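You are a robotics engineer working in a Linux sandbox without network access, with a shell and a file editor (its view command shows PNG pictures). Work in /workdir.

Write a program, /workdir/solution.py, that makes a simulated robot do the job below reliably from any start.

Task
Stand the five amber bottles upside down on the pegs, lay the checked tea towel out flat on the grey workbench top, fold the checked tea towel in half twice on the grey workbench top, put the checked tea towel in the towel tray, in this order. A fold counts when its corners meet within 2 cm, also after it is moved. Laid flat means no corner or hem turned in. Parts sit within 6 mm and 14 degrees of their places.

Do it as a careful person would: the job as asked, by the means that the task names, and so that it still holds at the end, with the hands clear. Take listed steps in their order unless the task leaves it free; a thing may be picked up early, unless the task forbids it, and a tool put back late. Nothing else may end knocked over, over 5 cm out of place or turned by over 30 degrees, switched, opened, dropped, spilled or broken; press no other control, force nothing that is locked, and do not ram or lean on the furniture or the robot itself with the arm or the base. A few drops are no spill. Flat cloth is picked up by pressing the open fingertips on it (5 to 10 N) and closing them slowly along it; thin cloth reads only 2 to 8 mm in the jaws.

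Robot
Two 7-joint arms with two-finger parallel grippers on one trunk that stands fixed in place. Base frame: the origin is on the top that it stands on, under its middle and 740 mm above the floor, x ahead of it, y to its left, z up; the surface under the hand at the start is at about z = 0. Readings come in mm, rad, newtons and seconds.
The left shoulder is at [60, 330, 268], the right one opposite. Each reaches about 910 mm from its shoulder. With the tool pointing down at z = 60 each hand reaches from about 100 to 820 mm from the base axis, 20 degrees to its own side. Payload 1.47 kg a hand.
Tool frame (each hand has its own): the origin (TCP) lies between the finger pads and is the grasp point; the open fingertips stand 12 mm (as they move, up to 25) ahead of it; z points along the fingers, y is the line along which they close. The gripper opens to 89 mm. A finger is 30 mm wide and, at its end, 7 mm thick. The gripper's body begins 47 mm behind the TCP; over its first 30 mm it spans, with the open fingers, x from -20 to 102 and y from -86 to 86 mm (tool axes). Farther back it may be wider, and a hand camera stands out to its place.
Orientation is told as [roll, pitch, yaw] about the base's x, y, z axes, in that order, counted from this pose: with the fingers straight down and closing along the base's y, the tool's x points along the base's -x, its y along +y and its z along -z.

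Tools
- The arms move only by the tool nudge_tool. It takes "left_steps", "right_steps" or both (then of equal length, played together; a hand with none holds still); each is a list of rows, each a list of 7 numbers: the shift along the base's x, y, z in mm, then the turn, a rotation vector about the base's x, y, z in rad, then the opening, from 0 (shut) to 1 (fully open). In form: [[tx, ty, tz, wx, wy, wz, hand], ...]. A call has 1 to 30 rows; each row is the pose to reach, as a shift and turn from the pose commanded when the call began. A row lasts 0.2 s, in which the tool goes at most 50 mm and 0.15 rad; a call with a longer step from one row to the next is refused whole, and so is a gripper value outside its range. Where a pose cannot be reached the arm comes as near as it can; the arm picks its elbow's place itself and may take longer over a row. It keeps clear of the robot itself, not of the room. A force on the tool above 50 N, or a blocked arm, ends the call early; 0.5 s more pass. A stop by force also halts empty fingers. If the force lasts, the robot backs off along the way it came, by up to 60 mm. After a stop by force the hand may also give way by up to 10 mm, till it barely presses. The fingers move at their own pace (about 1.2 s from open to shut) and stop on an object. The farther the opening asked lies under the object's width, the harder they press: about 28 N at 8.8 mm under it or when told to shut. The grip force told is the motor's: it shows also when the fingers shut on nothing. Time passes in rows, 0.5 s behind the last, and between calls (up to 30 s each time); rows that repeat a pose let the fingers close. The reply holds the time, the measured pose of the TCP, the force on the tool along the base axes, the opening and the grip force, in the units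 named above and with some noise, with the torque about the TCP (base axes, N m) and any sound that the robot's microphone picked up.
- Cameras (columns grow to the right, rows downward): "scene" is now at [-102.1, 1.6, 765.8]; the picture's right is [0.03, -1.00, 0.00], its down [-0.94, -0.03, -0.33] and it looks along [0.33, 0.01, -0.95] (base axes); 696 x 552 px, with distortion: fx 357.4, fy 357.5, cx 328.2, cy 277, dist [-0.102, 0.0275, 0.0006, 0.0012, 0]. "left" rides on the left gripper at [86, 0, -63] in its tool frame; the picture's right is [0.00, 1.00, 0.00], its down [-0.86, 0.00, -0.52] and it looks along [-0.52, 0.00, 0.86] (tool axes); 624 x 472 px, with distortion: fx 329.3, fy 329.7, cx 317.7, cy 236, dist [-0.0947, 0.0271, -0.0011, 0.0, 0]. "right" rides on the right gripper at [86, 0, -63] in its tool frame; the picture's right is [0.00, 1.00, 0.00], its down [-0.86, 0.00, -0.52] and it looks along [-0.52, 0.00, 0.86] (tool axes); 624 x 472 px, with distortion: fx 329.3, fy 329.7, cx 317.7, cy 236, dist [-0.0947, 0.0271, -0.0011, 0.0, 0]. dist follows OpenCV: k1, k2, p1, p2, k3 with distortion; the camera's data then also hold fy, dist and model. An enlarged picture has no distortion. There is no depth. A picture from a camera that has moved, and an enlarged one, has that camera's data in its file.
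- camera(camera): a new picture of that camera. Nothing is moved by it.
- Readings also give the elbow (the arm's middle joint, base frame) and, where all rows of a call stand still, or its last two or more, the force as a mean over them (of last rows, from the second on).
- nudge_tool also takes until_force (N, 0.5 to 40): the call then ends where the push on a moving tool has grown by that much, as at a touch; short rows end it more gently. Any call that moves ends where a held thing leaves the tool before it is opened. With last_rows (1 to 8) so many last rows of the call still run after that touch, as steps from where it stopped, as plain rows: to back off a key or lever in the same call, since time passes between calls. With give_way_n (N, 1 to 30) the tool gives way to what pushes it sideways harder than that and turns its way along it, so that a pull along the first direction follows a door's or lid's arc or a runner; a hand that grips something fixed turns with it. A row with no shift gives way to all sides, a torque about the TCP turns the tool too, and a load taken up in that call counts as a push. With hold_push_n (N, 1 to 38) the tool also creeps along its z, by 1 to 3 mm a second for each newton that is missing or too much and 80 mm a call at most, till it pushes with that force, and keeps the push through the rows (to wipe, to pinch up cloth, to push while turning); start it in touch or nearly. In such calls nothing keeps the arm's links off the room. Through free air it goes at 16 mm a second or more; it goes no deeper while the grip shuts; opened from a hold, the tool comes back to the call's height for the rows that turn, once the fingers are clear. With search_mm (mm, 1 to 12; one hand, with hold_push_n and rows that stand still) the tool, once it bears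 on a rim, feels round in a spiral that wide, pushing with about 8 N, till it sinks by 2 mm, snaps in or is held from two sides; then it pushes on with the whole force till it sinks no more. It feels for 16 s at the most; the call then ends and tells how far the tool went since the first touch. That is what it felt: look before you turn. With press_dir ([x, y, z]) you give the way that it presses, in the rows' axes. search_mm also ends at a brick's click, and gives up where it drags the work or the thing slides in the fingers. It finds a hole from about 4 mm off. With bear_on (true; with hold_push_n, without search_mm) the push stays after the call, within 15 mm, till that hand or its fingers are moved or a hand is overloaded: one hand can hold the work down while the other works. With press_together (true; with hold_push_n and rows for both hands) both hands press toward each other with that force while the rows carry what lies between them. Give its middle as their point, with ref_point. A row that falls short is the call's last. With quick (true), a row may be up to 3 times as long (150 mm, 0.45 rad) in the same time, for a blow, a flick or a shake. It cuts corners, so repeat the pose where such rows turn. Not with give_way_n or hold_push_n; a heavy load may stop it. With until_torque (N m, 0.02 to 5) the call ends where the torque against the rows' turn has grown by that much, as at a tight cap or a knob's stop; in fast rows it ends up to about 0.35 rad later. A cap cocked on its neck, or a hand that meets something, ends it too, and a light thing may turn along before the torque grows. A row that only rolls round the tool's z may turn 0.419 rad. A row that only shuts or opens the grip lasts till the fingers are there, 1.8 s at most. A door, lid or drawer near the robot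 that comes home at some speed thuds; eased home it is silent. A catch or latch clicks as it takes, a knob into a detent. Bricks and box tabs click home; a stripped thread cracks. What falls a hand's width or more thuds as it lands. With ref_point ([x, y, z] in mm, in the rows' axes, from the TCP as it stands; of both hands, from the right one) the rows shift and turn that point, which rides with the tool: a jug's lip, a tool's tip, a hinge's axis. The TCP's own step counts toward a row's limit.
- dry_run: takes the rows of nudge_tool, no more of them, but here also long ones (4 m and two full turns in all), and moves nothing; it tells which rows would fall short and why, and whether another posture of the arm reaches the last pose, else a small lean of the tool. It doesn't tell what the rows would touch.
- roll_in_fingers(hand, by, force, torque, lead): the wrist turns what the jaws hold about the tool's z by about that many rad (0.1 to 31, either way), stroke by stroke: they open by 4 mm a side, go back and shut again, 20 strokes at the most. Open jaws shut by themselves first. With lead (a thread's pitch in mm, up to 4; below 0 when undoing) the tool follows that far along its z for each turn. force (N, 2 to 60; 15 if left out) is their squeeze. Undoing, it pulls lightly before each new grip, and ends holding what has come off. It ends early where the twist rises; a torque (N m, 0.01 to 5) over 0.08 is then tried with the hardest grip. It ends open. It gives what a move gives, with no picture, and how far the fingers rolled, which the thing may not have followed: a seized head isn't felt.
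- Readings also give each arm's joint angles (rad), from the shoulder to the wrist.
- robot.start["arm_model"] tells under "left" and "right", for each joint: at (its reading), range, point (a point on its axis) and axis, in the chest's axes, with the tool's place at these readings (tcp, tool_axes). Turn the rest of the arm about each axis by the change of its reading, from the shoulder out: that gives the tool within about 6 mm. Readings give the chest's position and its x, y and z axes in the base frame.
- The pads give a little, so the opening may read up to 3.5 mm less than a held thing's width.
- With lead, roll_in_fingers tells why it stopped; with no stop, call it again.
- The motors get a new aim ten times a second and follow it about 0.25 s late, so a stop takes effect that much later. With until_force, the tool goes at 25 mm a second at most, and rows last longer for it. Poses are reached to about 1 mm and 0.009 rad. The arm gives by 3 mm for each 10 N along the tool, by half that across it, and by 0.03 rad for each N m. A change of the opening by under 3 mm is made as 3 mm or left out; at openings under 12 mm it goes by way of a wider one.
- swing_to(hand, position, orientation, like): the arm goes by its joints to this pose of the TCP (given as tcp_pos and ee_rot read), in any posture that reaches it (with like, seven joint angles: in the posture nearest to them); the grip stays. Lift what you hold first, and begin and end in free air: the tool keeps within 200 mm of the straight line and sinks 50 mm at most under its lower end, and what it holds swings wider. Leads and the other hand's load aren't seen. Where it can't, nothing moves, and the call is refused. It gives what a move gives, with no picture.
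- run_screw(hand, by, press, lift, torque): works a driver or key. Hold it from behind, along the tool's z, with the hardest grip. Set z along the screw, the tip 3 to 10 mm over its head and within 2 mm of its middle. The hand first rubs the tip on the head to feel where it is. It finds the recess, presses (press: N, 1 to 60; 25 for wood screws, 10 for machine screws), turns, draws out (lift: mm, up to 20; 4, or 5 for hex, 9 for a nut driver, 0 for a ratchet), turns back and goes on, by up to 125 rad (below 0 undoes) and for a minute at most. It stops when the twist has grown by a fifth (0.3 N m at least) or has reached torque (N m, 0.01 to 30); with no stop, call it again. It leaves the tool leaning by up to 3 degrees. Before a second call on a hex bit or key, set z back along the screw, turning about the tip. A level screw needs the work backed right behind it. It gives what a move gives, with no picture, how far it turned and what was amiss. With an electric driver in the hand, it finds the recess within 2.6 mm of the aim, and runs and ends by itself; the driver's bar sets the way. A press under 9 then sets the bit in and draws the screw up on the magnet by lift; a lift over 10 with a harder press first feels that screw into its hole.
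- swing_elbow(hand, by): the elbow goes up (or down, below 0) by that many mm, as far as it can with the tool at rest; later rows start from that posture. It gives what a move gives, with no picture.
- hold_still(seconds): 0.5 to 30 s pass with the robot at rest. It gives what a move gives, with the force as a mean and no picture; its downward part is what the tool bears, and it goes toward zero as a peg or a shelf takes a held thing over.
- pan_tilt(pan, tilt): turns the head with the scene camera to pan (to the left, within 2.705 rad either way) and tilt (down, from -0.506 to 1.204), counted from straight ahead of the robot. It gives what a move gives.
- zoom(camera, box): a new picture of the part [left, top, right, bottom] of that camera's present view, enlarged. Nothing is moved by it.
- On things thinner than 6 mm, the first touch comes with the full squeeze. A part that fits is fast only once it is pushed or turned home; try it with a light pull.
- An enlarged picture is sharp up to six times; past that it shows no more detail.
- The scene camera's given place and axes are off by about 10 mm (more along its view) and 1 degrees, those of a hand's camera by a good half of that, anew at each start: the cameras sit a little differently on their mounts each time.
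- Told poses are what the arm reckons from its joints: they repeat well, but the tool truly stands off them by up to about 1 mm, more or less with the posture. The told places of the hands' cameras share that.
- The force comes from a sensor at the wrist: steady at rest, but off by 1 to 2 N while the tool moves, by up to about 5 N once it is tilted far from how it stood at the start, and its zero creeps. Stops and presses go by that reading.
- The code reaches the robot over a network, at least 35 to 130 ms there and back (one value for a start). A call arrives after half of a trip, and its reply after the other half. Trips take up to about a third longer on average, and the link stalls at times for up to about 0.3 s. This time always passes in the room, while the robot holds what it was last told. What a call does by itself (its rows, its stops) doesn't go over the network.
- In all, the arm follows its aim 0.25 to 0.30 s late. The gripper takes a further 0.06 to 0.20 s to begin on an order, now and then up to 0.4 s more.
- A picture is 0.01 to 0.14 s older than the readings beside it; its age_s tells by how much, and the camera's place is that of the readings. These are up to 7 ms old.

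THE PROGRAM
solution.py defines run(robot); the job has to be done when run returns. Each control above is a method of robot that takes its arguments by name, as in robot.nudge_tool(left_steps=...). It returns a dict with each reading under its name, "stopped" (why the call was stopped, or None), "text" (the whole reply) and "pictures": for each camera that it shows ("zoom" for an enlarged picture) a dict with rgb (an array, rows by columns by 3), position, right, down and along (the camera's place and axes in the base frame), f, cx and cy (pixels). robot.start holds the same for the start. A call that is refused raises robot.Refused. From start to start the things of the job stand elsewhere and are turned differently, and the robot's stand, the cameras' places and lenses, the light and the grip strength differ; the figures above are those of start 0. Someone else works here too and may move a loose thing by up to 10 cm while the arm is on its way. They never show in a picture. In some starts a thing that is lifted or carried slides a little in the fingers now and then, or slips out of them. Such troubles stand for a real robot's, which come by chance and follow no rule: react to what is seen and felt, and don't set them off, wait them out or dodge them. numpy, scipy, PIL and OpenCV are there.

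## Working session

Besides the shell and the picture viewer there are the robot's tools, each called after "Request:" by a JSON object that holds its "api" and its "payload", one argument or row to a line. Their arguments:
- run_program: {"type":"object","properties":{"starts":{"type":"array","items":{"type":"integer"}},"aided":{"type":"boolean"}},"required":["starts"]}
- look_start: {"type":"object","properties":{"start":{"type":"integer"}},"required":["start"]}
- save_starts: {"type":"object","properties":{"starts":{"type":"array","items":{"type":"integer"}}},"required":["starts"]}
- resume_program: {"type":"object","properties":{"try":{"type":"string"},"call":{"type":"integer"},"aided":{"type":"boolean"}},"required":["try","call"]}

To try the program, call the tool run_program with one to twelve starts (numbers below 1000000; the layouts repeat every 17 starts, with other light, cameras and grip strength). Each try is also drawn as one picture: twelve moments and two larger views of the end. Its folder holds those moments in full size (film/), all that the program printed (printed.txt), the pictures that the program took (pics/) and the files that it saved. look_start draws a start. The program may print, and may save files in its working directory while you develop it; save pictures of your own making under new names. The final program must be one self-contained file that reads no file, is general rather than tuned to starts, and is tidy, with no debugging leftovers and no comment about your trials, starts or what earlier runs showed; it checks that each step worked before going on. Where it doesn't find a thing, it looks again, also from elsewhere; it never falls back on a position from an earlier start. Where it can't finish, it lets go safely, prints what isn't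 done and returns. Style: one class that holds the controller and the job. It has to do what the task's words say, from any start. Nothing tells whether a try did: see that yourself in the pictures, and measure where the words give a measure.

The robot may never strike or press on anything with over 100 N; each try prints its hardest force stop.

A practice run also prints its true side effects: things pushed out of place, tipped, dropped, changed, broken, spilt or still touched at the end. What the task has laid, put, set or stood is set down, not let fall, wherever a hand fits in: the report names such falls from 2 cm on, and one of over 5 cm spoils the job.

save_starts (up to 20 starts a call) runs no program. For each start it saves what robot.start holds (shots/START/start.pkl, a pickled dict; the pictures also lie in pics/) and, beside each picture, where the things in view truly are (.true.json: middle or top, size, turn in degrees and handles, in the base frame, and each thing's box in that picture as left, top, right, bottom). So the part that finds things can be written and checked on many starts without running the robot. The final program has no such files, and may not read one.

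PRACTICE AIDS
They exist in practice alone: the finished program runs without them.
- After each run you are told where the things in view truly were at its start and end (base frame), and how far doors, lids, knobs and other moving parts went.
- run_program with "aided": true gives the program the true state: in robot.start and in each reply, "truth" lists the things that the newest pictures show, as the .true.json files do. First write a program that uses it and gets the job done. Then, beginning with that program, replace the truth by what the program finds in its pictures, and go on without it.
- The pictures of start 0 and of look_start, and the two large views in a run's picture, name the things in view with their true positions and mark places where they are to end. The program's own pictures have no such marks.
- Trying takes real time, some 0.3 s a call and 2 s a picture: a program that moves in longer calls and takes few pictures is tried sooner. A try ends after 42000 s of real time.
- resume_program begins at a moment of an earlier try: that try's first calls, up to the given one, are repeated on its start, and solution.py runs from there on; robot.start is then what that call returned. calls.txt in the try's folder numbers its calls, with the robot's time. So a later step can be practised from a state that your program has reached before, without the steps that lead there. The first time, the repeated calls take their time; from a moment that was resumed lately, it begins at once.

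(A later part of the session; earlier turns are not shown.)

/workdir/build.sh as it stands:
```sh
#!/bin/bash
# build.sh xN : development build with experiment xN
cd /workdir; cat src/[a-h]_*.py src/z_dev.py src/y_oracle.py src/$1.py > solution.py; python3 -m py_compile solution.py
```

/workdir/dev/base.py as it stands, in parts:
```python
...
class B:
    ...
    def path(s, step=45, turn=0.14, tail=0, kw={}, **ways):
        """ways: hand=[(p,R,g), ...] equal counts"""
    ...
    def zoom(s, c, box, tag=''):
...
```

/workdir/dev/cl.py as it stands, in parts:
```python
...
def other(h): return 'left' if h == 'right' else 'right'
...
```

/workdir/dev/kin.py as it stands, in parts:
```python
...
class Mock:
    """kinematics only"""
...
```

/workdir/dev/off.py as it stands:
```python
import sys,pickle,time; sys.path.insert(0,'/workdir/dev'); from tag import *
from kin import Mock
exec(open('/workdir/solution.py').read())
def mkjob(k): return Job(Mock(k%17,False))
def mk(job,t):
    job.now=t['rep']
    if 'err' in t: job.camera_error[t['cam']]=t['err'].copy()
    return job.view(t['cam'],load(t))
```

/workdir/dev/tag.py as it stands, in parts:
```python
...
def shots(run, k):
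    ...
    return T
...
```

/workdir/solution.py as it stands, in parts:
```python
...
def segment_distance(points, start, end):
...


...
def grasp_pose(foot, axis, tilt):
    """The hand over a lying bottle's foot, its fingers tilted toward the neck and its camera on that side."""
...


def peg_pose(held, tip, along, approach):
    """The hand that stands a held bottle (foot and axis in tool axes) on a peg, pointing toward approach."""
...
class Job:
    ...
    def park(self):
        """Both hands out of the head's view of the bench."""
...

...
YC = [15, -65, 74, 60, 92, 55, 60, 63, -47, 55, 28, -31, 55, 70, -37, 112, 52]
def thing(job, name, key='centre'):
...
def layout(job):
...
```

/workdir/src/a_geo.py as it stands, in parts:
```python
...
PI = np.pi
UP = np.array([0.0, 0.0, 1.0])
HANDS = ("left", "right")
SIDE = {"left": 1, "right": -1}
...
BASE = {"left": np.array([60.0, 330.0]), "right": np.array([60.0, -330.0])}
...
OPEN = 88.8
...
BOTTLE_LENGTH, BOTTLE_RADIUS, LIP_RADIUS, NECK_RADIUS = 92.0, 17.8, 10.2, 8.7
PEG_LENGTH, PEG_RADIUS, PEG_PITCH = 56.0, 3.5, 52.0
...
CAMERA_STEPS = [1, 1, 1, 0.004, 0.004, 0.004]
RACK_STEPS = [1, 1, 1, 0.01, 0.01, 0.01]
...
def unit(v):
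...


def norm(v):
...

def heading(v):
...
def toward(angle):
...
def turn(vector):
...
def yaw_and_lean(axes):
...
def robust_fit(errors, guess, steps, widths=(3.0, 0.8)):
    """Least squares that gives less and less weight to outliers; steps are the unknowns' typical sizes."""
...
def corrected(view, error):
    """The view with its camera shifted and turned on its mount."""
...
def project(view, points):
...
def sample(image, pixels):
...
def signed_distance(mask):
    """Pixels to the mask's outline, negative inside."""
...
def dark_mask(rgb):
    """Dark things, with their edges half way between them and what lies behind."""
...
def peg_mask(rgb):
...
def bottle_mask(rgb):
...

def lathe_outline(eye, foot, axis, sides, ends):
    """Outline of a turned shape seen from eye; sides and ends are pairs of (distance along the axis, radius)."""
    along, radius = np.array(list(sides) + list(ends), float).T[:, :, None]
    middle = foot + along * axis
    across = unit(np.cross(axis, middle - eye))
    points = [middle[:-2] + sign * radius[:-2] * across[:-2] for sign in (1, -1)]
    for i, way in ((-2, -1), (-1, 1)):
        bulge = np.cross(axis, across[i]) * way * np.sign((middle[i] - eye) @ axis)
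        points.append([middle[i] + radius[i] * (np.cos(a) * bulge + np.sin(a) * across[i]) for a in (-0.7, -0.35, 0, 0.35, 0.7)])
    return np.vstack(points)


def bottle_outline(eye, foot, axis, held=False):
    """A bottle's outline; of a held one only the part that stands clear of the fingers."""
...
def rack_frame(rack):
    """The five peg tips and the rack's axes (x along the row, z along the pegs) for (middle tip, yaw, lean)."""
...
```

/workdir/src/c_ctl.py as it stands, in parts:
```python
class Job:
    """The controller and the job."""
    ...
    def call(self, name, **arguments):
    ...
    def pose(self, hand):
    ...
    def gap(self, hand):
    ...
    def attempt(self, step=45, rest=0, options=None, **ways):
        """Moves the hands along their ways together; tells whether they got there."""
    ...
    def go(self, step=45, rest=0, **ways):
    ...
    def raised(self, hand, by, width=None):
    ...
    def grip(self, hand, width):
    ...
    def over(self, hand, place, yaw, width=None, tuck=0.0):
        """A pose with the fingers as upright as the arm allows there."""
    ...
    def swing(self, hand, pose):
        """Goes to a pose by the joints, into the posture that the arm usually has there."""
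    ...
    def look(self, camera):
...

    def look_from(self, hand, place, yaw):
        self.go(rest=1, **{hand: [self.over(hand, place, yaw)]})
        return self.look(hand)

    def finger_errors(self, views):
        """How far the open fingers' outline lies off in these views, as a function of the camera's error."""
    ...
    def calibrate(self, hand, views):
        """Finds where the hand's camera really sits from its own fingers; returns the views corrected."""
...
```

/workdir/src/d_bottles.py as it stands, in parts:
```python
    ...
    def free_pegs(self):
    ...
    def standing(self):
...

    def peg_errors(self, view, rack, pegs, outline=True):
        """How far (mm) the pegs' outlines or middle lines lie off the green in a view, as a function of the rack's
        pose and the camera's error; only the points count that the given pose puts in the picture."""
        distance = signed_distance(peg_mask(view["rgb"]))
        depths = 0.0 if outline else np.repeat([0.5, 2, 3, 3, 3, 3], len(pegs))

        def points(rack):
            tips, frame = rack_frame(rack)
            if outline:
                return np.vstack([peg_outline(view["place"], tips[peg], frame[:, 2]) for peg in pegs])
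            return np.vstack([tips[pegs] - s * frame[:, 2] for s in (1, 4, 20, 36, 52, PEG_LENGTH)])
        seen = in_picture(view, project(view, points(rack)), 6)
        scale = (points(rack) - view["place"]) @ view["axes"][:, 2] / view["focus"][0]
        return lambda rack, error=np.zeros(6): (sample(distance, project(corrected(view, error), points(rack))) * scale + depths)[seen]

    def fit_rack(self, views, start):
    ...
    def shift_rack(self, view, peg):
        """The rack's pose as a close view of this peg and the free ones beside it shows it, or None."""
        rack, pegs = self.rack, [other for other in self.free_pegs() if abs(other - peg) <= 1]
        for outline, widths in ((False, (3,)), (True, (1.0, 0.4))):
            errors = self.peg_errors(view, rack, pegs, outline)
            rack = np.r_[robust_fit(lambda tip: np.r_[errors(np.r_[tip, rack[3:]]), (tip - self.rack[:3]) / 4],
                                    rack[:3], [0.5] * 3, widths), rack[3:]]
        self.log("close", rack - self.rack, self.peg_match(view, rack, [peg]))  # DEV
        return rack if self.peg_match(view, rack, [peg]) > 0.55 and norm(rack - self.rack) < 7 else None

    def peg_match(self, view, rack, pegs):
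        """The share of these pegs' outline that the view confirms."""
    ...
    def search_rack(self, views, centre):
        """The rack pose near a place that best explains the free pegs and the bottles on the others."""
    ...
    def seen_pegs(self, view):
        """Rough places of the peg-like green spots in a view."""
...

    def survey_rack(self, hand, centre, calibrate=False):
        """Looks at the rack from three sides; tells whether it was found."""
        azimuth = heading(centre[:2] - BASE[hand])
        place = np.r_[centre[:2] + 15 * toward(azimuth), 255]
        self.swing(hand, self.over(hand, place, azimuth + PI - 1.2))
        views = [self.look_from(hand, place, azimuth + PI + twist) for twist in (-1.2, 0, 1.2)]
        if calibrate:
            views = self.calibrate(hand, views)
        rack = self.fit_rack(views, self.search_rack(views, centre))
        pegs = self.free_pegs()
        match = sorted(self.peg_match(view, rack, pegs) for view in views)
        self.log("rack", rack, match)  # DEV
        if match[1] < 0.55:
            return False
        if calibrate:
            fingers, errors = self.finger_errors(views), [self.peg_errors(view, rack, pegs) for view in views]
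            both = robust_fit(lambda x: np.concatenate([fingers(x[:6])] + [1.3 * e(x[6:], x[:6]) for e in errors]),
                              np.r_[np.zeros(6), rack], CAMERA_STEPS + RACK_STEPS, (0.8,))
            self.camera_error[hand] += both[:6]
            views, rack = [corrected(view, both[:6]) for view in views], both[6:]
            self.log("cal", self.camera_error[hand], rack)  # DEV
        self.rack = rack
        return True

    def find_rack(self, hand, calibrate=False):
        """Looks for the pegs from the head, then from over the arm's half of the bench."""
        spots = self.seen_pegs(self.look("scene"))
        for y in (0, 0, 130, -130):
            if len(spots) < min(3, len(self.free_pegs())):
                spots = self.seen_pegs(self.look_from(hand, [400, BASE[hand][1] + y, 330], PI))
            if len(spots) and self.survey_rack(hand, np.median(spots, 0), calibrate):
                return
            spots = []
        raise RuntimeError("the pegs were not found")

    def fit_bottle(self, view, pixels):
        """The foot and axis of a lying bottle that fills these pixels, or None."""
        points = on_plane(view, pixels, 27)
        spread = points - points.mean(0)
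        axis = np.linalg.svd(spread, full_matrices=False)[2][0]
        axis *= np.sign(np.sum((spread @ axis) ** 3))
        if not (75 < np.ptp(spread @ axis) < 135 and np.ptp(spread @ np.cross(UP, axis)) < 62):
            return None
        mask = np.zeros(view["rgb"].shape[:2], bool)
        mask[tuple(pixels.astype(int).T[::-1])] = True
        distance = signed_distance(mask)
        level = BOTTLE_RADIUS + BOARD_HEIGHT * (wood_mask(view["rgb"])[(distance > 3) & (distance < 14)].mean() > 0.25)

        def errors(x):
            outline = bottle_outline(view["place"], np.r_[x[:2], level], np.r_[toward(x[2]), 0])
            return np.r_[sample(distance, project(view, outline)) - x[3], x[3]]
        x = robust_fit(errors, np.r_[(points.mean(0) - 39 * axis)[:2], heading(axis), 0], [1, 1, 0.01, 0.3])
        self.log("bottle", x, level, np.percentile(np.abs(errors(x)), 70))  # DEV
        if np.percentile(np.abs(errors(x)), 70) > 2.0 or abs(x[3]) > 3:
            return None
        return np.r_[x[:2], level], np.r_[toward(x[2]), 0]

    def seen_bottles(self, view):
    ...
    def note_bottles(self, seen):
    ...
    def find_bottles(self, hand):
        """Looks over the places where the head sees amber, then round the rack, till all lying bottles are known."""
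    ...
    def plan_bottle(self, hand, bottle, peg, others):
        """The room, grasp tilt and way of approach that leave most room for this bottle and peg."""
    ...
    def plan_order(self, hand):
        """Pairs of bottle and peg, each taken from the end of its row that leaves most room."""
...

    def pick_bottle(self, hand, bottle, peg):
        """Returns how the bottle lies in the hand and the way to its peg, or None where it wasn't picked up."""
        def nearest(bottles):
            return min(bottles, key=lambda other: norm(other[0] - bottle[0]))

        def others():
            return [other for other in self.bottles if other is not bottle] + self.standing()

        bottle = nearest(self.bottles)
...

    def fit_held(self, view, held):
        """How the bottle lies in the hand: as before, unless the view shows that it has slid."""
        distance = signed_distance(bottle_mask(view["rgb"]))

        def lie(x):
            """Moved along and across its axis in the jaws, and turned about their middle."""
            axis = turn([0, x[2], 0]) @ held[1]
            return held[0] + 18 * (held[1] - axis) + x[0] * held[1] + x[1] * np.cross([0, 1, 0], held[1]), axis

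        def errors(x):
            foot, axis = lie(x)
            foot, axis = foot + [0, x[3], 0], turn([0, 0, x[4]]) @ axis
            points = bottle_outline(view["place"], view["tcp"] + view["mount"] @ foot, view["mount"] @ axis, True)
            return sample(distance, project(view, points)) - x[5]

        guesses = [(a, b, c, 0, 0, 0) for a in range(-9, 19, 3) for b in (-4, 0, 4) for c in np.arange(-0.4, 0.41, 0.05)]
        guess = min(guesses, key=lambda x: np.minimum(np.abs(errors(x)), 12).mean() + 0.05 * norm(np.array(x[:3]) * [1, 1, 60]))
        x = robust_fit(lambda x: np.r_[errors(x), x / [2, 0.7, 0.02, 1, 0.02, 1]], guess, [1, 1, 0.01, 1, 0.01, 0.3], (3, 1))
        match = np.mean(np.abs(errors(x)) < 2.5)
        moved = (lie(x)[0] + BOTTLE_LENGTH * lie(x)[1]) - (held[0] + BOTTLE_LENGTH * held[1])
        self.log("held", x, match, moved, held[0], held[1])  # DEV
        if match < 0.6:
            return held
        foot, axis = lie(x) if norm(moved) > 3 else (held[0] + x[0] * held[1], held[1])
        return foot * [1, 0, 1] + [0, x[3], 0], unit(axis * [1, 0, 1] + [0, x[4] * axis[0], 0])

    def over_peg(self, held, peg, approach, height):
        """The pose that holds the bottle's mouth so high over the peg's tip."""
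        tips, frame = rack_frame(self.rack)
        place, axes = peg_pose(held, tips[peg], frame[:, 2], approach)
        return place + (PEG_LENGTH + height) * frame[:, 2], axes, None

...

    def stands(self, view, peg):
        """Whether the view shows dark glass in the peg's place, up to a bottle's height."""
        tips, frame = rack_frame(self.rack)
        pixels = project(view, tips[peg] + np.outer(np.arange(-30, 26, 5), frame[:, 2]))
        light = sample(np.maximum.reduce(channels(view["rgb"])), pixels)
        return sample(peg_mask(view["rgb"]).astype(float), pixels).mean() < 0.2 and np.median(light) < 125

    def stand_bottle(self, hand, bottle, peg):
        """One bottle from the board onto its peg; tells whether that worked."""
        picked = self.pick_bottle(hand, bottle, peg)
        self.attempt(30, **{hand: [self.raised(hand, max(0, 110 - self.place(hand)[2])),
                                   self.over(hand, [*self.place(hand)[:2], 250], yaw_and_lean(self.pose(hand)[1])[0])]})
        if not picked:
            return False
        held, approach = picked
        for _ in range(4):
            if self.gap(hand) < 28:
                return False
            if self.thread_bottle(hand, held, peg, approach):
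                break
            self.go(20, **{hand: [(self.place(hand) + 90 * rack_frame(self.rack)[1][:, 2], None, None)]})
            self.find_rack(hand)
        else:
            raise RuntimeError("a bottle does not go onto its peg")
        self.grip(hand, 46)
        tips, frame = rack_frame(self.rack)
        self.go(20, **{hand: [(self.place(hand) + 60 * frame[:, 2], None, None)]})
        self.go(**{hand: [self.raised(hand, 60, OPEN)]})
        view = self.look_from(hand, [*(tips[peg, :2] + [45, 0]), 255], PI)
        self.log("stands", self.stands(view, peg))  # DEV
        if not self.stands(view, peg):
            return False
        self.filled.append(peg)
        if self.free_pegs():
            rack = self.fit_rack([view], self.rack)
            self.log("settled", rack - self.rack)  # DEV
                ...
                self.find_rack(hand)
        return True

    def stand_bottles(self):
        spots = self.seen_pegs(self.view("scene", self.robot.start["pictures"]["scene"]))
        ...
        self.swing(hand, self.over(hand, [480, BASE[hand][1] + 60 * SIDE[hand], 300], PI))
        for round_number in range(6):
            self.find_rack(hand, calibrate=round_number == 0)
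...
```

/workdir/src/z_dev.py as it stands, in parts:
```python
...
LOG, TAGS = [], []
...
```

```bash
cd /workdir && python3 - <<'E'
p='src/d_bottles.py'; s=open(p).read()
a=s.index("    def fit_held(self"); b=s.index("    def over_peg(self")
s=s[:a]+'''    def fit_held(self, view, held):
        """How the bottle lies in the hand; it may have slid or turned since it was last seen."""
        distance = signed_distance(bottle_mask(view["rgb"]))

        def lie(x):
            """Moved along and across its axis in the jaws, turned about their middle, and a little askew."""
            axis = turn([0, x[2], 0]) @ held[1]
            foot = held[0] + 18 * (held[1] - axis) + x[0] * held[1] + x[1] * np.cross([0, 1, 0], held[1])
            return foot * [1, 0, 1] + [0, x[3], 0], unit(axis * [1, 0, 1] + [0, x[4] * axis[0], 0])

        def errors(x):
            foot, axis = lie(x)
            points = bottle_outline(view["place"], view["tcp"] + view["mount"] @ foot, view["mount"] @ axis, True)
            return sample(distance, project(view, points)) - 0.35

        guesses = [(a, b, c, 0.3, 0) for a in range(-9, 19, 3) for b in range(-8, 9, 4) for c in np.arange(-0.4, 0.41, 0.05)]
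        guess = min(guesses, key=lambda x: np.minimum(np.abs(errors(x)), 12).mean() + 0.05 * norm(np.array(x[:3]) * [1, 1, 60]))
        x = robust_fit(lambda x: np.r_[errors(x), x / [4, 2.5, 0.03, 0.6, 0.015]], guess, [1, 1, 0.01, 1, 0.01], (3, 1))
        self.log("held", x, np.mean(np.abs(errors(x)) < 2.5))  # DEV
        return lie(x) if np.mean(np.abs(errors(x)) < 2.5) > 0.6 else held

'''+s[b:]
open(p,'w').write(s)
E
./build.sh x1; cat > /tmp/t.py <<'E'
exec(open('/workdir/dev/off.py').read())
import re
for k in [3,13,12,1,4,10]:
    job=mkjob(k); T=[t for t in shots('015',k) if t['tag']=='thread_bottle']
    L=[l for l in open(f'runs/015_start{k}/log.txt')]
    print('==',k)
    for t in T:
        i=[j for j,l in enumerate(L) if l.startswith('#%d '%t['n'])][0]
        hl=[l for l in L[i:i+4] if l.startswith('   held')]
        if not hl: continue
        v=re.findall(r'\[([^\]]*)\]',hl[0]); held=tuple(np.array(eval('['+x+']')) for x in v[-2:]); held=(held[0],unit(held[1]))
        view=mk(job,t); LOG.clear(); f,a=job.fit_held(view,held)
        bs=[b for b in t['truth'] if 'bottle' in b['name']]
        if not bs: continue
        b=min(bs,key=lambda b:norm(np.array(b['centre'])-view['tcp']))
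        c=view['mount'].T@(np.array(b['centre'])-view['tcp']); n=np.cross([0,1,0],a); ax=view['mount']@a
        d=f+46*a-c; d0=held[0]+46*held[1]-c
        print(t['n'],int(view['tcp'][2]),LOG[-1][8:],'err along %.1f depth %.1f y %.1f | grasp err %.1f %.1f | tilt %.0f true %d'%(d@a,d@n,d[1],d0@a,d0@n,np.degrees(np.arccos(ax[2])),b['tilt']))
E
python3 /tmp/t.py
```

```text
== 3
22 248 [0.6, -3.12, 0.01, 0.64, -0.01] 1.0 err along 1.8 depth -5.0 y 0.4 | grasp err 1.2 -2.2 | tilt 180 true 179
24 183 [-0.44, -0.77, 0.01, 0.55, -0.0] 1.0 err along 0.5 depth -2.3 y 0.4 | grasp err 0.9 -1.7 | tilt 180 true 180
43 249 [-0.67, -2.61, 0.01, 0.54, 0.0] 1.0 err along 0.7 depth -2.4 y 0.5 | grasp err 1.3 0.0 | tilt 180 true 179
45 183 [-0.38, -3.06, 0.0, 0.24, 0.0] 1.0 err along 1.8 depth -3.4 y 0.6 | grasp err 2.1 -0.4 | tilt 179 true 179
59 245 [-0.39, -2.68, 0.0, 0.21, 0.0] 1.0 err along 1.4 depth -3.0 y 0.3 | grasp err 1.8 -0.4 | tilt 176 true 176
61 180 [-0.2, -1.18, -0.01, 0.2, 0.0] 1.0 err along 1.4 depth -1.4 y 0.1 | grasp err 1.5 0.2 | tilt 177 true 176
80 248 [-0.5, -3.76, -0.0, 0.26, -0.0] 1.0 err along 1.5 depth -2.9 y 0.5 | grasp err 2.0 1.0 | tilt 177 true 178
82 182 [-0.67, -1.98, -0.01, 0.35, -0.0] 0.84 err along 0.5 depth -0.7 y 0.6 | grasp err 1.2 1.7 | tilt 177 true 178
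114 247 [1.25, -6.96, -0.01, 0.48, -0.0] 1.0 err along 0.3 depth -2.0 y 0.6 | grasp err -1.0 5.3 | tilt 178 true 178
116 183 [0.76, -6.03, -0.01, 0.51, -0.0] 0.84 err along 0.5 depth -0.3 y 0.6 | grasp err -0.3 6.0 | tilt 177 true 178
148 248 [0.4, -8.79, -0.05, 0.62, -0.0] 1.0 err along -0.1 depth -1.4 y 0.7 | grasp err -1.0 8.8 | tilt 179 true 175
150 181 [0.28, -10.35, -0.01, 0.42, -0.0] 0.84 err along -0.0 depth -2.1 y 0.7 | grasp err -0.5 8.6 | tilt 178 true 175
185 248 [0.5, -11.66, -0.14, 0.71, -0.0] 1.0 err along 1.6 depth -3.8 y 0.5 | grasp err -0.9 11.6 | tilt 174 true 171
187 181 [-0.9, -12.99, -0.0, 0.82, -0.01] 0.92 err along -1.0 depth -1.7 y 0.7 | grasp err -0.2 11.4 | tilt 178 true 171
== 13
22 249 [0.66, -0.39, 0.01, 0.36, 0.01] 1.0 err along 0.4 depth 0.2 y 0.5 | grasp err -0.3 0.2 | tilt 178 true 179
24 185 [0.92, -0.72, 0.01, 0.5, 0.01] 1.0 err along -0.3 depth -1.0 y 0.7 | grasp err -1.3 -0.7 | tilt 179 true 180
43 248 [0.35, -0.53, -0.0, 0.61, 0.01] 1.0 err along 0.7 depth -0.8 y 1.2 | grasp err 0.3 -0.2 | tilt 179 true 179
45 183 [0.58, 0.21, 0.0, 0.35, 0.0] 0.96 err along -0.2 depth -0.0 y 0.0 | grasp err -0.8 -0.3 | tilt 180 true 180
64 245 [-0.2, -0.03, -0.0, -0.14, 0.01] 1.0 err along -0.2 depth 0.1 y 0.4 | grasp err -0.0 0.3 | tilt 179 true 180
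66 181 [-0.13, -0.11, -0.01, 0.41, 0.0] 0.96 err along -0.0 depth -0.4 y 1.2 | grasp err 0.1 0.0 | tilt 180 true 180
85 247 [0.33, -0.75, -0.01, -0.05, 0.01] 1.0 err along 0.1 depth -1.1 y 0.7 | grasp err -0.2 -0.1 | tilt 179 true 180
87 181 [0.23, -0.16, -0.0, 0.2, 0.01] 0.92 err along 0.4 depth -0.2 y 0.1 | grasp err 0.2 -0.0 | tilt 179 true 180
113 244 [-0.92, 0.81, -0.0, 0.48, 0.01] 1.0 err along 0.0 depth -0.5 y 0.9 | grasp err 0.9 -1.2 | tilt 179 true 180
115 180 [-0.64, 0.18, 0.0, 0.18, 0.01] 1.0 err along -0.2 depth -1.1 y 1.0 | grasp err 0.5 -1.3 | tilt 179 true 179
== 12
22 248 [-1.02, 1.96, 0.01, -0.71, 0.01] 1.0 err along -1.2 depth 0.6 y 0.2 | grasp err -0.2 -1.7 | tilt 179 true 179
24 181 [-0.48, 0.39, 0.04, -0.2, 0.01] 1.0 err along -0.1 depth 0.0 y 0.2 | grasp err 0.3 -1.4 | tilt 178 true 180
43 247 [-0.55, 0.15, 0.05, 0.32, -0.01] 1.0 err along -0.9 depth -1.1 y 0.2 | grasp err -0.4 -2.7 | tilt 177 true 179
45 181 [-0.68, 1.39, 0.02, 0.16, -0.0] 0.92 err along -0.6 depth 0.2 y 0.5 | grasp err 0.1 -1.8 | tilt 179 true 180
64 248 [-0.49, 1.27, 0.01, 0.17, -0.0] 1.0 err along -1.1 depth 0.1 y 0.3 | grasp err -0.6 -1.5 | tilt 179 true 180
66 182 [-0.57, 1.39, 0.01, 0.43, -0.0] 0.92 err along -0.4 depth 0.6 y 0.9 | grasp err 0.1 -1.1 | tilt 179 true 180
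103 251 [-0.74, 1.01, -0.0, 0.0, 0.0] 1.0 err along -0.2 depth 0.5 y 0.5 | grasp err 0.6 -0.4 | tilt 180 true 180
105 185 [-0.95, 1.02, -0.01, 0.03, 0.0] 0.92 err along -0.3 depth 0.2 y 0.5 | grasp err 0.7 -0.6 | tilt 180 true 180
124 248 [-0.27, 0.17, 0.03, 0.48, -0.01] 1.0 err along -1.0 depth -0.8 y 0.0 | grasp err -0.7 -1.9 | tilt 178 true 179
126 183 [-0.27, 1.67, 0.01, 0.41, -0.01] 0.92 err along -0.1 depth 0.6 y 0.1 | grasp err 0.1 -1.3 | tilt 179 true 180
== 1
22 243 [-0.51, 1.95, 0.0, -0.84, 0.0] 1.0 err along -0.2 depth 0.7 y -0.3 | grasp err 0.3 -1.4 | tilt 167 true 168
24 180 [-0.6, 2.56, 0.0, -0.87, 0.0] 1.0 err along -0.6 depth 1.1 y -1.2 | grasp err -0.0 -1.5 | tilt 168 true 168
44 246 [-0.81, 2.13, -0.01, -0.37, -0.0] 1.0 err along -0.1 depth 2.2 y -0.7 | grasp err 0.8 0.3 | tilt 168 true 168
46 181 [-0.76, 1.79, -0.0, -0.68, 0.0] 1.0 err along -0.6 depth 1.0 y -0.6 | grasp err 0.1 -0.7 | tilt 168 true 168
66 245 [-0.25, 3.26, -0.03, -0.08, -0.01] 1.0 err along -0.4 depth 1.8 y -0.7 | grasp err -0.1 -0.7 | tilt 169 true 169
68 182 [-0.4, 2.61, -0.02, -0.01, -0.01] 1.0 err along -0.4 depth 1.3 y -0.5 | grasp err -0.0 -0.9 | tilt 168 true 168
94 245 [-1.02, 2.37, -0.01, -0.3, 0.0] 1.0 err along -1.0 depth 2.0 y -0.6 | grasp err 0.0 -0.0 | tilt 168 true 168
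96 182 [-0.62, 1.83, -0.0, -0.87, 0.01] 1.0 err along -0.1 depth 1.7 y -1.2 | grasp err 0.6 -0.1 | tilt 167 true 168
115 247 [-1.24, 0.87, 0.01, -0.12, -0.01] 1.0 err along -0.6 depth 2.0 y -0.3 | grasp err 0.6 0.8 | tilt 167 true 168
117 183 [-1.26, 0.56, 0.0, -0.28, -0.01] 1.0 err along -0.6 depth 0.7 y -0.9 | grasp err 0.6 -0.0 | tilt 168 true 168
== 4
22 244 [-0.5, 0.22, 0.03, -0.42, -0.0] 1.0 err along 0.2 depth 0.3 y -0.9 | grasp err 0.7 -0.9 | tilt 178 true 180
24 178 [-0.74, 1.96, 0.0, -0.26, -0.01] 1.0 err along 0.2 depth 2.0 y -1.1 | grasp err 1.0 -0.0 | tilt 180 true 180
61 249 [-0.05, 0.58, 0.05, -1.86, 0.01] 0.92 err along 0.1 depth 0.9 y -1.2 | grasp err 0.1 -1.2 | tilt 177 true 180
63 184 [-0.62, 1.6, 0.02, -1.74, 0.0] 0.92 err along -0.0 depth 1.3 y -1.1 | grasp err 0.6 -0.8 | tilt 178 true 179
101 249 [-0.72, 0.64, 0.0, -1.61, 0.01] 0.96 err along -0.3 depth 0.2 y -1.9 | grasp err 0.4 -0.6 | tilt 179 true 180
103 183 [1.32, 1.19, 0.06, -1.27, -0.01] 1.0 err along -0.8 depth 1.9 y -1.5 | grasp err -2.2 -0.8 | tilt 177 true 179
122 246 [-1.34, -0.85, 0.02, -1.57, 0.01] 1.0 err along 0.2 depth -0.3 y -1.9 | grasp err 1.5 0.0 | tilt 179 true 179
124 182 [-1.09, 0.31, 0.02, -1.31, 0.01] 1.0 err along -0.1 depth 1.0 y -1.5 | grasp err 1.0 0.2 | tilt 179 true 180
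162 246 [-0.94, 1.33, 0.01, -0.45, -0.0] 1.0 err along -0.2 depth 0.6 y -0.8 | grasp err 0.8 -1.0 | tilt 179 true 179
164 179 [-0.51, 1.66, 0.08, -1.07, -0.01] 1.0 err along 0.3 depth 0.9 y -1.0 | grasp err 0.6 -3.0 | tilt 176 true 176
== 10
22 248 [-0.7, 1.01, 0.01, 0.04, -0.0] 1.0 err along -0.5 depth 1.2 y -0.0 | grasp err 0.2 -0.0 | tilt 179 true 180
24 181 [-0.43, -0.04, 0.02, 0.05, -0.0] 1.0 err along -0.8 depth 0.3 y -0.7 | grasp err -0.4 -0.1 | tilt 179 true 180
```

```bash
cd /workdir && python3 - <<'E'
p='src/d_bottles.py'; s=open(p).read()
def rep(a,b):
    global s
    assert s.count(a)==1,(s.count(a),a)
    s=s.replace(a,b)
def between(a,b,new):
    global s
    i=s.index(a); j=s.index(b,i); s=s[:i]+new+s[j:]
rep('''    def peg_errors(self''','''    def hidden(self, eye, points):
        """Which of the points lie behind a standing bottle."""
        sight = eye + np.linspace(0.3, 1, 40)[:, None, None] * (points - eye)
        gaps = [segment_distance(sight, foot + 10 * axis, foot + 60 * axis).min(0) for foot, axis in self.standing()]
        return np.min(gaps + [np.full(len(points), np.inf)], 0) < BOTTLE_RADIUS + 3

    def peg_errors(self''')
rep('''project(view, points(rack)), 6)
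''','''project(view, points(rack)), 6) & ~self.hidden(view["place"], points(rack))
''')
rep('''only the points count that the given pose puts in the picture.''','''only the points count that the given pose puts in sight.''')
rep('''        rack, pegs = self.rack, [other for other in self.free_pegs() if abs(other - peg) <= 1]
''','''        rack, pegs = self.rack, [other for other in self.free_pegs() if abs(other - peg) <= 1]
        doubt = np.array([4.0, 4.0, 0.8])
''')
rep('''(tip - self.rack[:3]) / 4],''','''(tip - self.rack[:3]) @ view["axes"] / doubt],''')
between('    def survey_rack(','    def find_rack(','''    def survey_rack(self, hand, centre, calibrate=False):
        """Looks at the rack from three sides and finds its pose; returns the views, or None where it isn't there."""
        azimuth = heading(centre[:2] - BASE[hand])
        place = np.r_[centre[:2] + 15 * toward(azimuth), 255]
        self.swing(hand, self.over(hand, place, azimuth + PI - 1.2))
        views = [self.look_from(hand, place, azimuth + PI + twist) for twist in (-1.2, 0, 1.2)]
        if calibrate:
            views = self.calibrate(hand, views)
        pegs = self.free_pegs()
        if not pegs:
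            return views
        for search in (False, True)[self.rack is None:]:
            rack = self.fit_rack(views, self.search_rack(views, centre) if search else self.rack)
            match = sorted(self.peg_match(view, rack, pegs) for view in views)
            self.log("rack", search, rack, match)  # DEV
            if match[1] > 0.55:
                break
        else:
            return None
        if calibrate:
            fingers, errors = self.finger_errors(views), [self.peg_errors(view, rack, pegs) for view in views]
            both = robust_fit(lambda x: np.concatenate([fingers(x[:6])] + [1.3 * e(x[6:], x[:6]) for e in errors]),
                              np.r_[np.zeros(6), rack], CAMERA_STEPS + RACK_STEPS, (0.8,))
            self.camera_error[hand] += both[:6]
            views, rack = [corrected(view, both[:6]) for view in views], both[6:]
            self.log("cal", self.camera_error[hand], rack)  # DEV
        self.rack = rack
        return views

''')
between('    def find_rack(','    def fit_bottle(','''    def find_rack(self, hand):
        """Looks where the rack was, then where the head sees pegs, then over the arm's half of the bench."""
        first = self.rack is None
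        views = None if first else self.survey_rack(hand, (self.rack[:3] + rack_frame(self.rack)[0][self.free_pegs() or [2]].mean(0)) / 2)
        for y in (None, 0, 130, -130):
            if not views:
                spots = self.seen_pegs(self.look("scene") if y is None else self.look_from(hand, [400, BASE[hand][1] + y, 330], PI))
                views = len(spots) and self.survey_rack(hand, np.median(spots, 0), first)
        if not views:
            raise RuntimeError("the pegs were not found")
        self.filled = [peg for peg in self.filled if sum(self.stands(view, peg) for view in views) >= 2]
        self.log("filled", self.filled)  # DEV

''')
between('    def pick_bottle(','    def fit_held(','''    def straddle(self, bottle, others):
        """The opening and the sideways shift with which the fingers pass between a lying bottle and those beside it."""
        across = np.cross(UP, bottle[1])
        beside = [(foot - bottle[0]) @ across for foot, _ in others if norm(foot - bottle[0]) < 75]
        play = [np.clip((min([side * b for b in beside if side * b > 0], default=99) - 45) / 2, 2, 4) for side in (1, -1)]
        return 2 * BOTTLE_RADIUS + sum(play), (play[0] - play[1]) / 2 * across

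    def pick_bottle(self, hand, bottle, peg):
        """Returns how the bottle lies in the hand and the way to its peg, or None where it wasn't picked up."""
        def nearest(bottles):
            return min(bottles, key=lambda other: norm(other[0] - bottle[0]))

        def others():
            return [other for other in self.bottles if other is not bottle] + self.standing()

        bottle = nearest(self.bottles)
        place, axes = grasp_pose(*bottle, self.plan_bottle(hand, bottle, peg, others())[1])
        self.swing(hand, self.over(hand, [*place[:2], 240], heading(bottle[1]) + PI))
        self.go(rest=1, **{hand: [(place + 75 * UP, axes, 50)]})
        seen = self.seen_bottles(self.look(hand))
        if not seen or norm(nearest(seen)[0] - bottle[0]) > 25:
            return None
        self.note_bottles(seen)
        bottle = nearest(seen)
        room, tilt, approach = self.plan_bottle(hand, bottle, peg, others())
        self.log("plan", peg, room, np.degrees([tilt, approach]))  # DEV
        if room < -4:
            return None
        place, axes = grasp_pose(*bottle, tilt)
        width, shift = self.straddle(bottle, others())
        self.go(**{hand: [(place + shift + 45 * UP, axes, width)]})
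        if not self.attempt(5, options=dict(until_force=6), **{hand: [(place + shift, axes, None)]}):
            if norm(self.place(hand) - place) > 4:
                self.go(rest=2, **{hand: [self.raised(hand, 3, 2 * BOTTLE_RADIUS + 2.5)]})
                self.attempt(3, options=dict(until_force=8), **{hand: [(place, axes, None)]})
            if norm(self.place(hand) - place) > 6:
                return None
            self.go(**{hand: [self.raised(hand, 1)]})
        self.grip(hand, 0)
        if not 30 < self.gap(hand) < 40:
            self.grip(hand, width)
            return None
        place, axes = self.pose(hand)
        foot = axes.T @ (bottle[0] - place) * [1, 0, 1]
        self.bottles = [other for other in self.bottles if other is not bottle]
        return (foot, unit(axes.T @ bottle[1] * [1, 0, 1])), approach

''')
rep('''        self.log("held", x, np.mean(np.abs(errors(x)) < 2.5))  # DEV
        return lie(x) if np.mean(np.abs(errors(x)) < 2.5) > 0.6 else held
''','''        self.log("held", x, np.mean(np.abs(errors(x)) < 2.5))  # DEV
        if np.mean(np.abs(errors(x)) < 2.5) < 0.6:
            return held
        x[1] -= np.clip(0.6 * x[1], -1.5, 1.5)  # the bottle's distance from the camera is the least certain
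        return lie(x)
''')
rep("it may have slid or turned since it was last seen.","it may have slid or turned since it was grasped.")
between('    def over_peg(','    def stands(','''    def over_peg(self, held, peg, approach, height, beyond=0.0):
        """The pose that holds the bottle's mouth so high over the peg's tip, and so far beyond it."""
        tips, frame = rack_frame(self.rack)
        place, axes = peg_pose(held, tips[peg], frame[:, 2], approach)
        return place + (PEG_LENGTH + height) * frame[:, 2] + beyond * np.r_[toward(approach), 0], axes, None

    def thread_bottle(self, hand, grasped, peg, approach):
        """Lowers the held bottle over the peg, feeling for it where the rim touches; tells whether it is seated."""
        def lower(height, step, force):
            return self.attempt(step, options=dict(until_force=force), **{hand: [self.over_peg(held, peg, approach, height, beyond)]})

        if not self.attempt(rest=1, **{hand: [self.over_peg(grasped, peg, approach, 75)]}):
            return False
        held = self.fit_held(self.look(hand), grasped)
        for beyond in (0, 3.5, -3.5, 7, -7):
            if not self.attempt(5, 1, dict(until_force=6), **{hand: [self.over_peg(held, peg, approach, 10)]}):
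                return False
            view = self.look(hand)
            rack = self.shift_rack(view, peg)
            if rack is None or self.gap(hand) < 28:
                return False
            self.rack, held = rack, self.fit_held(view, grasped)
            lower(5, 10, 6)
            if lower(-16, 2.5, 4):
                if lower(7 - PEG_LENGTH, 5, 9):
                    lower(0.5 - PEG_LENGTH, 1.5, 4)
                if norm(self.place(hand) - self.over_peg(held, peg, approach, -PEG_LENGTH)[0]) < 17:
                    return True
            self.go(15, **{hand: [self.over_peg(held, peg, approach, 10, beyond)]})
        return False

''')
between('    def stand_bottle(','    def stand_bottles(','''    def rise(self, hand, width=None):
        """Straight up, and then upright, to a height over the standing bottles."""
        first = self.raised(hand, np.clip(240 - self.place(hand)[2], 0, 75))
        return self.attempt(25, **{hand: [first, self.over(hand, [*first[0][:2], 250], yaw_and_lean(self.pose(hand)[1])[0], width)]})

    def lay_back(self, hand, grasp):
        """Lays the held bottle down again where it was picked up."""
        place, axes = grasp
        self.attempt(30, **{hand: [self.over(hand, [*place[:2], 250], yaw_and_lean(axes)[0]), (place + 45 * UP, axes, None)]})
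        self.attempt(4, options=dict(until_force=5), **{hand: [(place, axes, None)]})
        self.grip(hand, 42)
        self.rise(hand)

    def stand_bottle(self, hand, bottle, peg):
        """One bottle from where it lies onto its peg; tells whether that worked."""
        picked = self.pick_bottle(hand, bottle, peg)
        grasp = self.pose(hand)
        if not self.rise(hand) or not picked or self.gap(hand) < 28:
            self.rise(hand)
            return False
        seated = self.thread_bottle(hand, picked[0], peg, picked[1])
        if seated:
            self.grip(hand, 46)
            self.filled.append(peg)
        up = rack_frame(self.rack)[1][:, 2]
        self.go(20, **{hand: [(self.place(hand) + np.clip(240 - self.place(hand)[2], 0, 120) * up, None, None)]})
        if not seated and self.gap(hand) > 28:
            self.lay_back(hand, grasp)
        self.grip(hand, OPEN)
        self.find_rack(hand)
        return peg in self.filled

''')
i=s.index('        for round_number in range(6):')
s=s[:i]+'''        self.find_rack(hand)
        for _ in range(8):
            self.find_bottles(hand)
            for bottle, peg in self.plan_order(hand):
                if not self.stand_bottle(hand, bottle, peg):
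                    break
            if not self.free_pegs():
                return
            self.grip(hand, OPEN)
        raise RuntimeError("%d bottles are not on their pegs" % len(self.free_pegs()))
'''
open(p,'w').write(s)

p='src/a_geo.py'; s=open(p).read()
rep('''def lathe_outline(''','''def fingertip_outline(eye):
    """Points on the outline of the open fingers' ends as seen from eye, all in tool axes."""
    points = []
    for side in (1, -1):
        corners = np.array([(way * x, side * (OPEN / 2 + face * thickness), z) for way in (1, -1) for face in (0, 1)
                            for x, thickness, z in ((10.6, 7.5, 12), (14.7, 7.8, 8), (14.7, 8.9, -12))])
        across = np.linalg.svd([corners.mean(0) - eye])[2][1:]
        hull = corners[cv2.convexHull((1000 * unit(corners - eye) @ across.T).astype(np.float32), returnPoints=False).ravel()]
        points += [np.linspace(a, b, int(norm(a - b) / 4) + 2)[1:-1] for a, b in zip(hull, np.roll(hull, 1, 0)) if max(a[2], b[2]) > 0]
    return np.vstack(points)


def lathe_outline(''')
open(p,'w').write(s)

p='src/c_ctl.py'; s=open(p).read()
rep('''    def look_from(''','''    def zoom(self, points):
        """An enlarged view from the head that takes in these points."""
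        pixels = project(self.head, points)
        box = [*np.maximum(pixels.min(0), 0), *np.minimum(pixels.max(0), np.array(self.head["rgb"].shape[1::-1]) - 1)]
        return self.view("scene", self.call("zoom", camera="scene", box=[int(value) for value in box])["pictures"]["zoom"])

    def look_from(''')
s+='''
    def calibrate_head(self):
        """Finds where the head's camera really sits from the fingertips, shown to it at several places."""
        self.head = self.look("scene")
        sights = []
        for x, y, z, tuck in ((470, 340, 200, 0.5), (480, 135, 160, 0.55), (250, 135, 160, 0.5)):
            self.go(rest=2, **{hand: [self.over(hand, [x, SIDE[hand] * y, z], PI, OPEN, tuck)] for hand in HANDS})
            for hand in HANDS:
                place, axes = self.pose(hand)
                view = self.zoom(place + [[-60, -90, 0], [60, 90, 0], [-60, 90, 0], [60, -90, 0]])
                points = place + fingertip_outline((view["place"] - place) @ axes) @ axes.T
                distance = signed_distance(dark_mask(view["rgb"])) * norm(place - view["place"]) / view["focus"][0]
                sights.append((view, points, distance))

        def errors(x):
            return np.concatenate([sample(distance, project(corrected(view, x[:6]), points)) - x[6] for view, points, distance in sights]
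                                  + [x / [15, 15, 15, 0.03, 0.03, 0.03, 0.3]])
        shifts = np.mgrid[-36:37:3.0, -36:37:3.0, -20:21:10.0].reshape(3, -1).T
        costs = sum(np.minimum(np.abs(sample(distance, project(view, points - shifts[:, None]))), 7).sum(1) for view, points, distance in sights)
        x = robust_fit(errors, np.r_[shifts[costs.argmin()], 0, 0, 0, 0], CAMERA_STEPS + [0.3], (4, 1.5, 0.6))
        self.log("head", x[:3], 1000 * x[3:6], x[6], np.percentile(np.abs(errors(x)), [50, 80]))  # DEV
        self.camera_error["scene"] += x[:6]
        self.head = corrected(self.head, x[:6])
        return np.median(np.abs(errors(x))) < 1.0
'''
open(p,'w').write(s)
E
cat > src/x1.py <<'E'
def experiment(job):
    for h in HANDS: job.swing(h, job.over(h, [470, SIDE[h] * 340, 300], PI))
    job.calibrate_head()
    job.lane = YC[layout(job) if thing(job, 'rack') else 0]
    job.park(); job.tag = 'bench'; job.look('scene')
    for y in (-250, 50, 350):
        job.tag = 'bench'; job.zoom([[x, y + d, 0] for x in (30, 600) for d in (-220, 220)])
    job.stand_bottles()
    job.park(); job.tag = 'after'; job.look('scene')
E
sed -n 1,12p src/c_ctl.py | head -5; ./build.sh x1 && cat > /tmp/t.py <<'E'
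import sys; sys.path.insert(0,'/workdir/dev'); from kin import *
exec(open('/workdir/solution.py').read())
for k in (0,1,9):
    m=Mock(k,k==0); job=Job(m)
    for h in HANDS: job.swing(h, job.over(h, [470, SIDE[h] * 340, 300], PI))
    try: job.calibrate_head()
    except Exception as e: traceback.print_exc()
E
python3 /tmp/t.py
```

```text
class Job:
    """The controller and the job."""

1 swing left 0 [-0.02 -0.3   0.    2.2   0.    1.3  -0.02] [-0.02 -0.23 -0.    2.08  0.    1.3  -0.02]
2 swing right 0 [-0.02 -0.3   0.    2.2   0.    1.3  -0.02] [-0.02 -0.23  0.    2.08  0.    1.3  -0.02]
4 {} l[470, 340, 200][-0.02, 0.24, 0.0, 1.8, -0.01, 1.6, -0.02] r[470, -340, 200][-0.02, 0.24, 0.0, 1.8, -0.01, 1.6, -0.02]
7 {} l[480, 135, 160][0.21, 0.47, 0.16, 1.61, 0.12, 1.58, 0.34] r[480, -135, 160][0.21, 0.47, 0.16, 1.61, 0.12, 1.58, 0.34]
10 {} l[250, 135, 160][0.28, -0.16, 0.25, 2.43, 0.33, 1.42, 0.38] r[250, -135, 160][0.28, -0.16, 0.25, 2.43, 0.33, 1.42, 0.38]
```

```bash
cd /workdir && python3 - <<'E'
p='src/d_bottles.py'; s=open(p).read()
i=s.index("    def stands(self"); j=s.index("    def rise(self")
s=s[:i]+'''    def bare(self, view, peg):
        """Whether the view shows this peg without a bottle on it."""
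        tips, frame = rack_frame(self.rack)
        pixels = project(view, tips[peg] - np.outer(np.arange(3, 45, 5), frame[:, 2]))
        return np.mean(sample(signed_distance(peg_mask(view["rgb"])), pixels) < 4) > 0.5

'''+s[j:]
s=s.replace("if sum(self.stands(view, peg) for view in views) >= 2]","if sum(self.bare(view, peg) for view in views) < 2]")
open(p,'w').write(s)
E
./build.sh x1; cat > /tmp/t.py <<'E'
exec(open('/workdir/dev/off.py').read())
k=13; job=mkjob(k); T=shots('015',k)
V=[t for t in T if t['tag']=='survey_rack']
print(len(V))
views=[mk(job,t) for t in V[-3:]]
job.rack=np.array([226,-243,94.6,1.48,0,0]); job.filled=[0,1,2,3]
t0=time.time(); r=job.fit_rack(views,job.rack); print(r,[job.peg_match(v,r,[4]) for v in views],time.time()-t0)
r=job.fit_rack(views,job.search_rack(views,job.rack)); print(r,[job.peg_match(v,r,[4]) for v in views],time.time()-t0)
job.rack=r; print([[job.bare(v,p) for p in range(5)] for v in views])
V=[t for t in T if t['tag']=='thread_bottle']; job.filled=[]; job.rack=np.array([225.99, -243.93, 94.59, 1.48, 0.01, -0.0]); print(job.shift_rack(mk(job,V[1]),0),LOG[-1])
print(job.straddle((np.array([0,0,27.]),np.array([1,0,0.])),[(np.array([0,49,27.]),np.array([1,0,0.]))]))
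E
python3 /tmp/t.py
```

```text
6
[ 226.359 -244.445   94.839    1.483    0.009   -0.005] [np.float64(1.0), np.float64(1.0), np.float64(1.0)] 0.40268373489379883
[ 216.326 -243.069   94.741    1.386    0.009   -0.005] [np.float64(1.0), np.float64(1.0), np.float64(1.0)] 0.8643035888671875
[[np.False_, np.False_, np.False_, np.False_, np.True_], [np.False_, np.False_, np.False_, np.False_, np.True_], [np.False_, np.False_, np.False_, np.False_, np.True_]]
[ 225.753 -245.195   94.384    1.48     0.01    -0.   ]    close [-0.24, -1.27, -0.21, 0.0, 0.0, 0.0] 1.0
(np.float64(41.6), array([-0., -1., -0.]))
```

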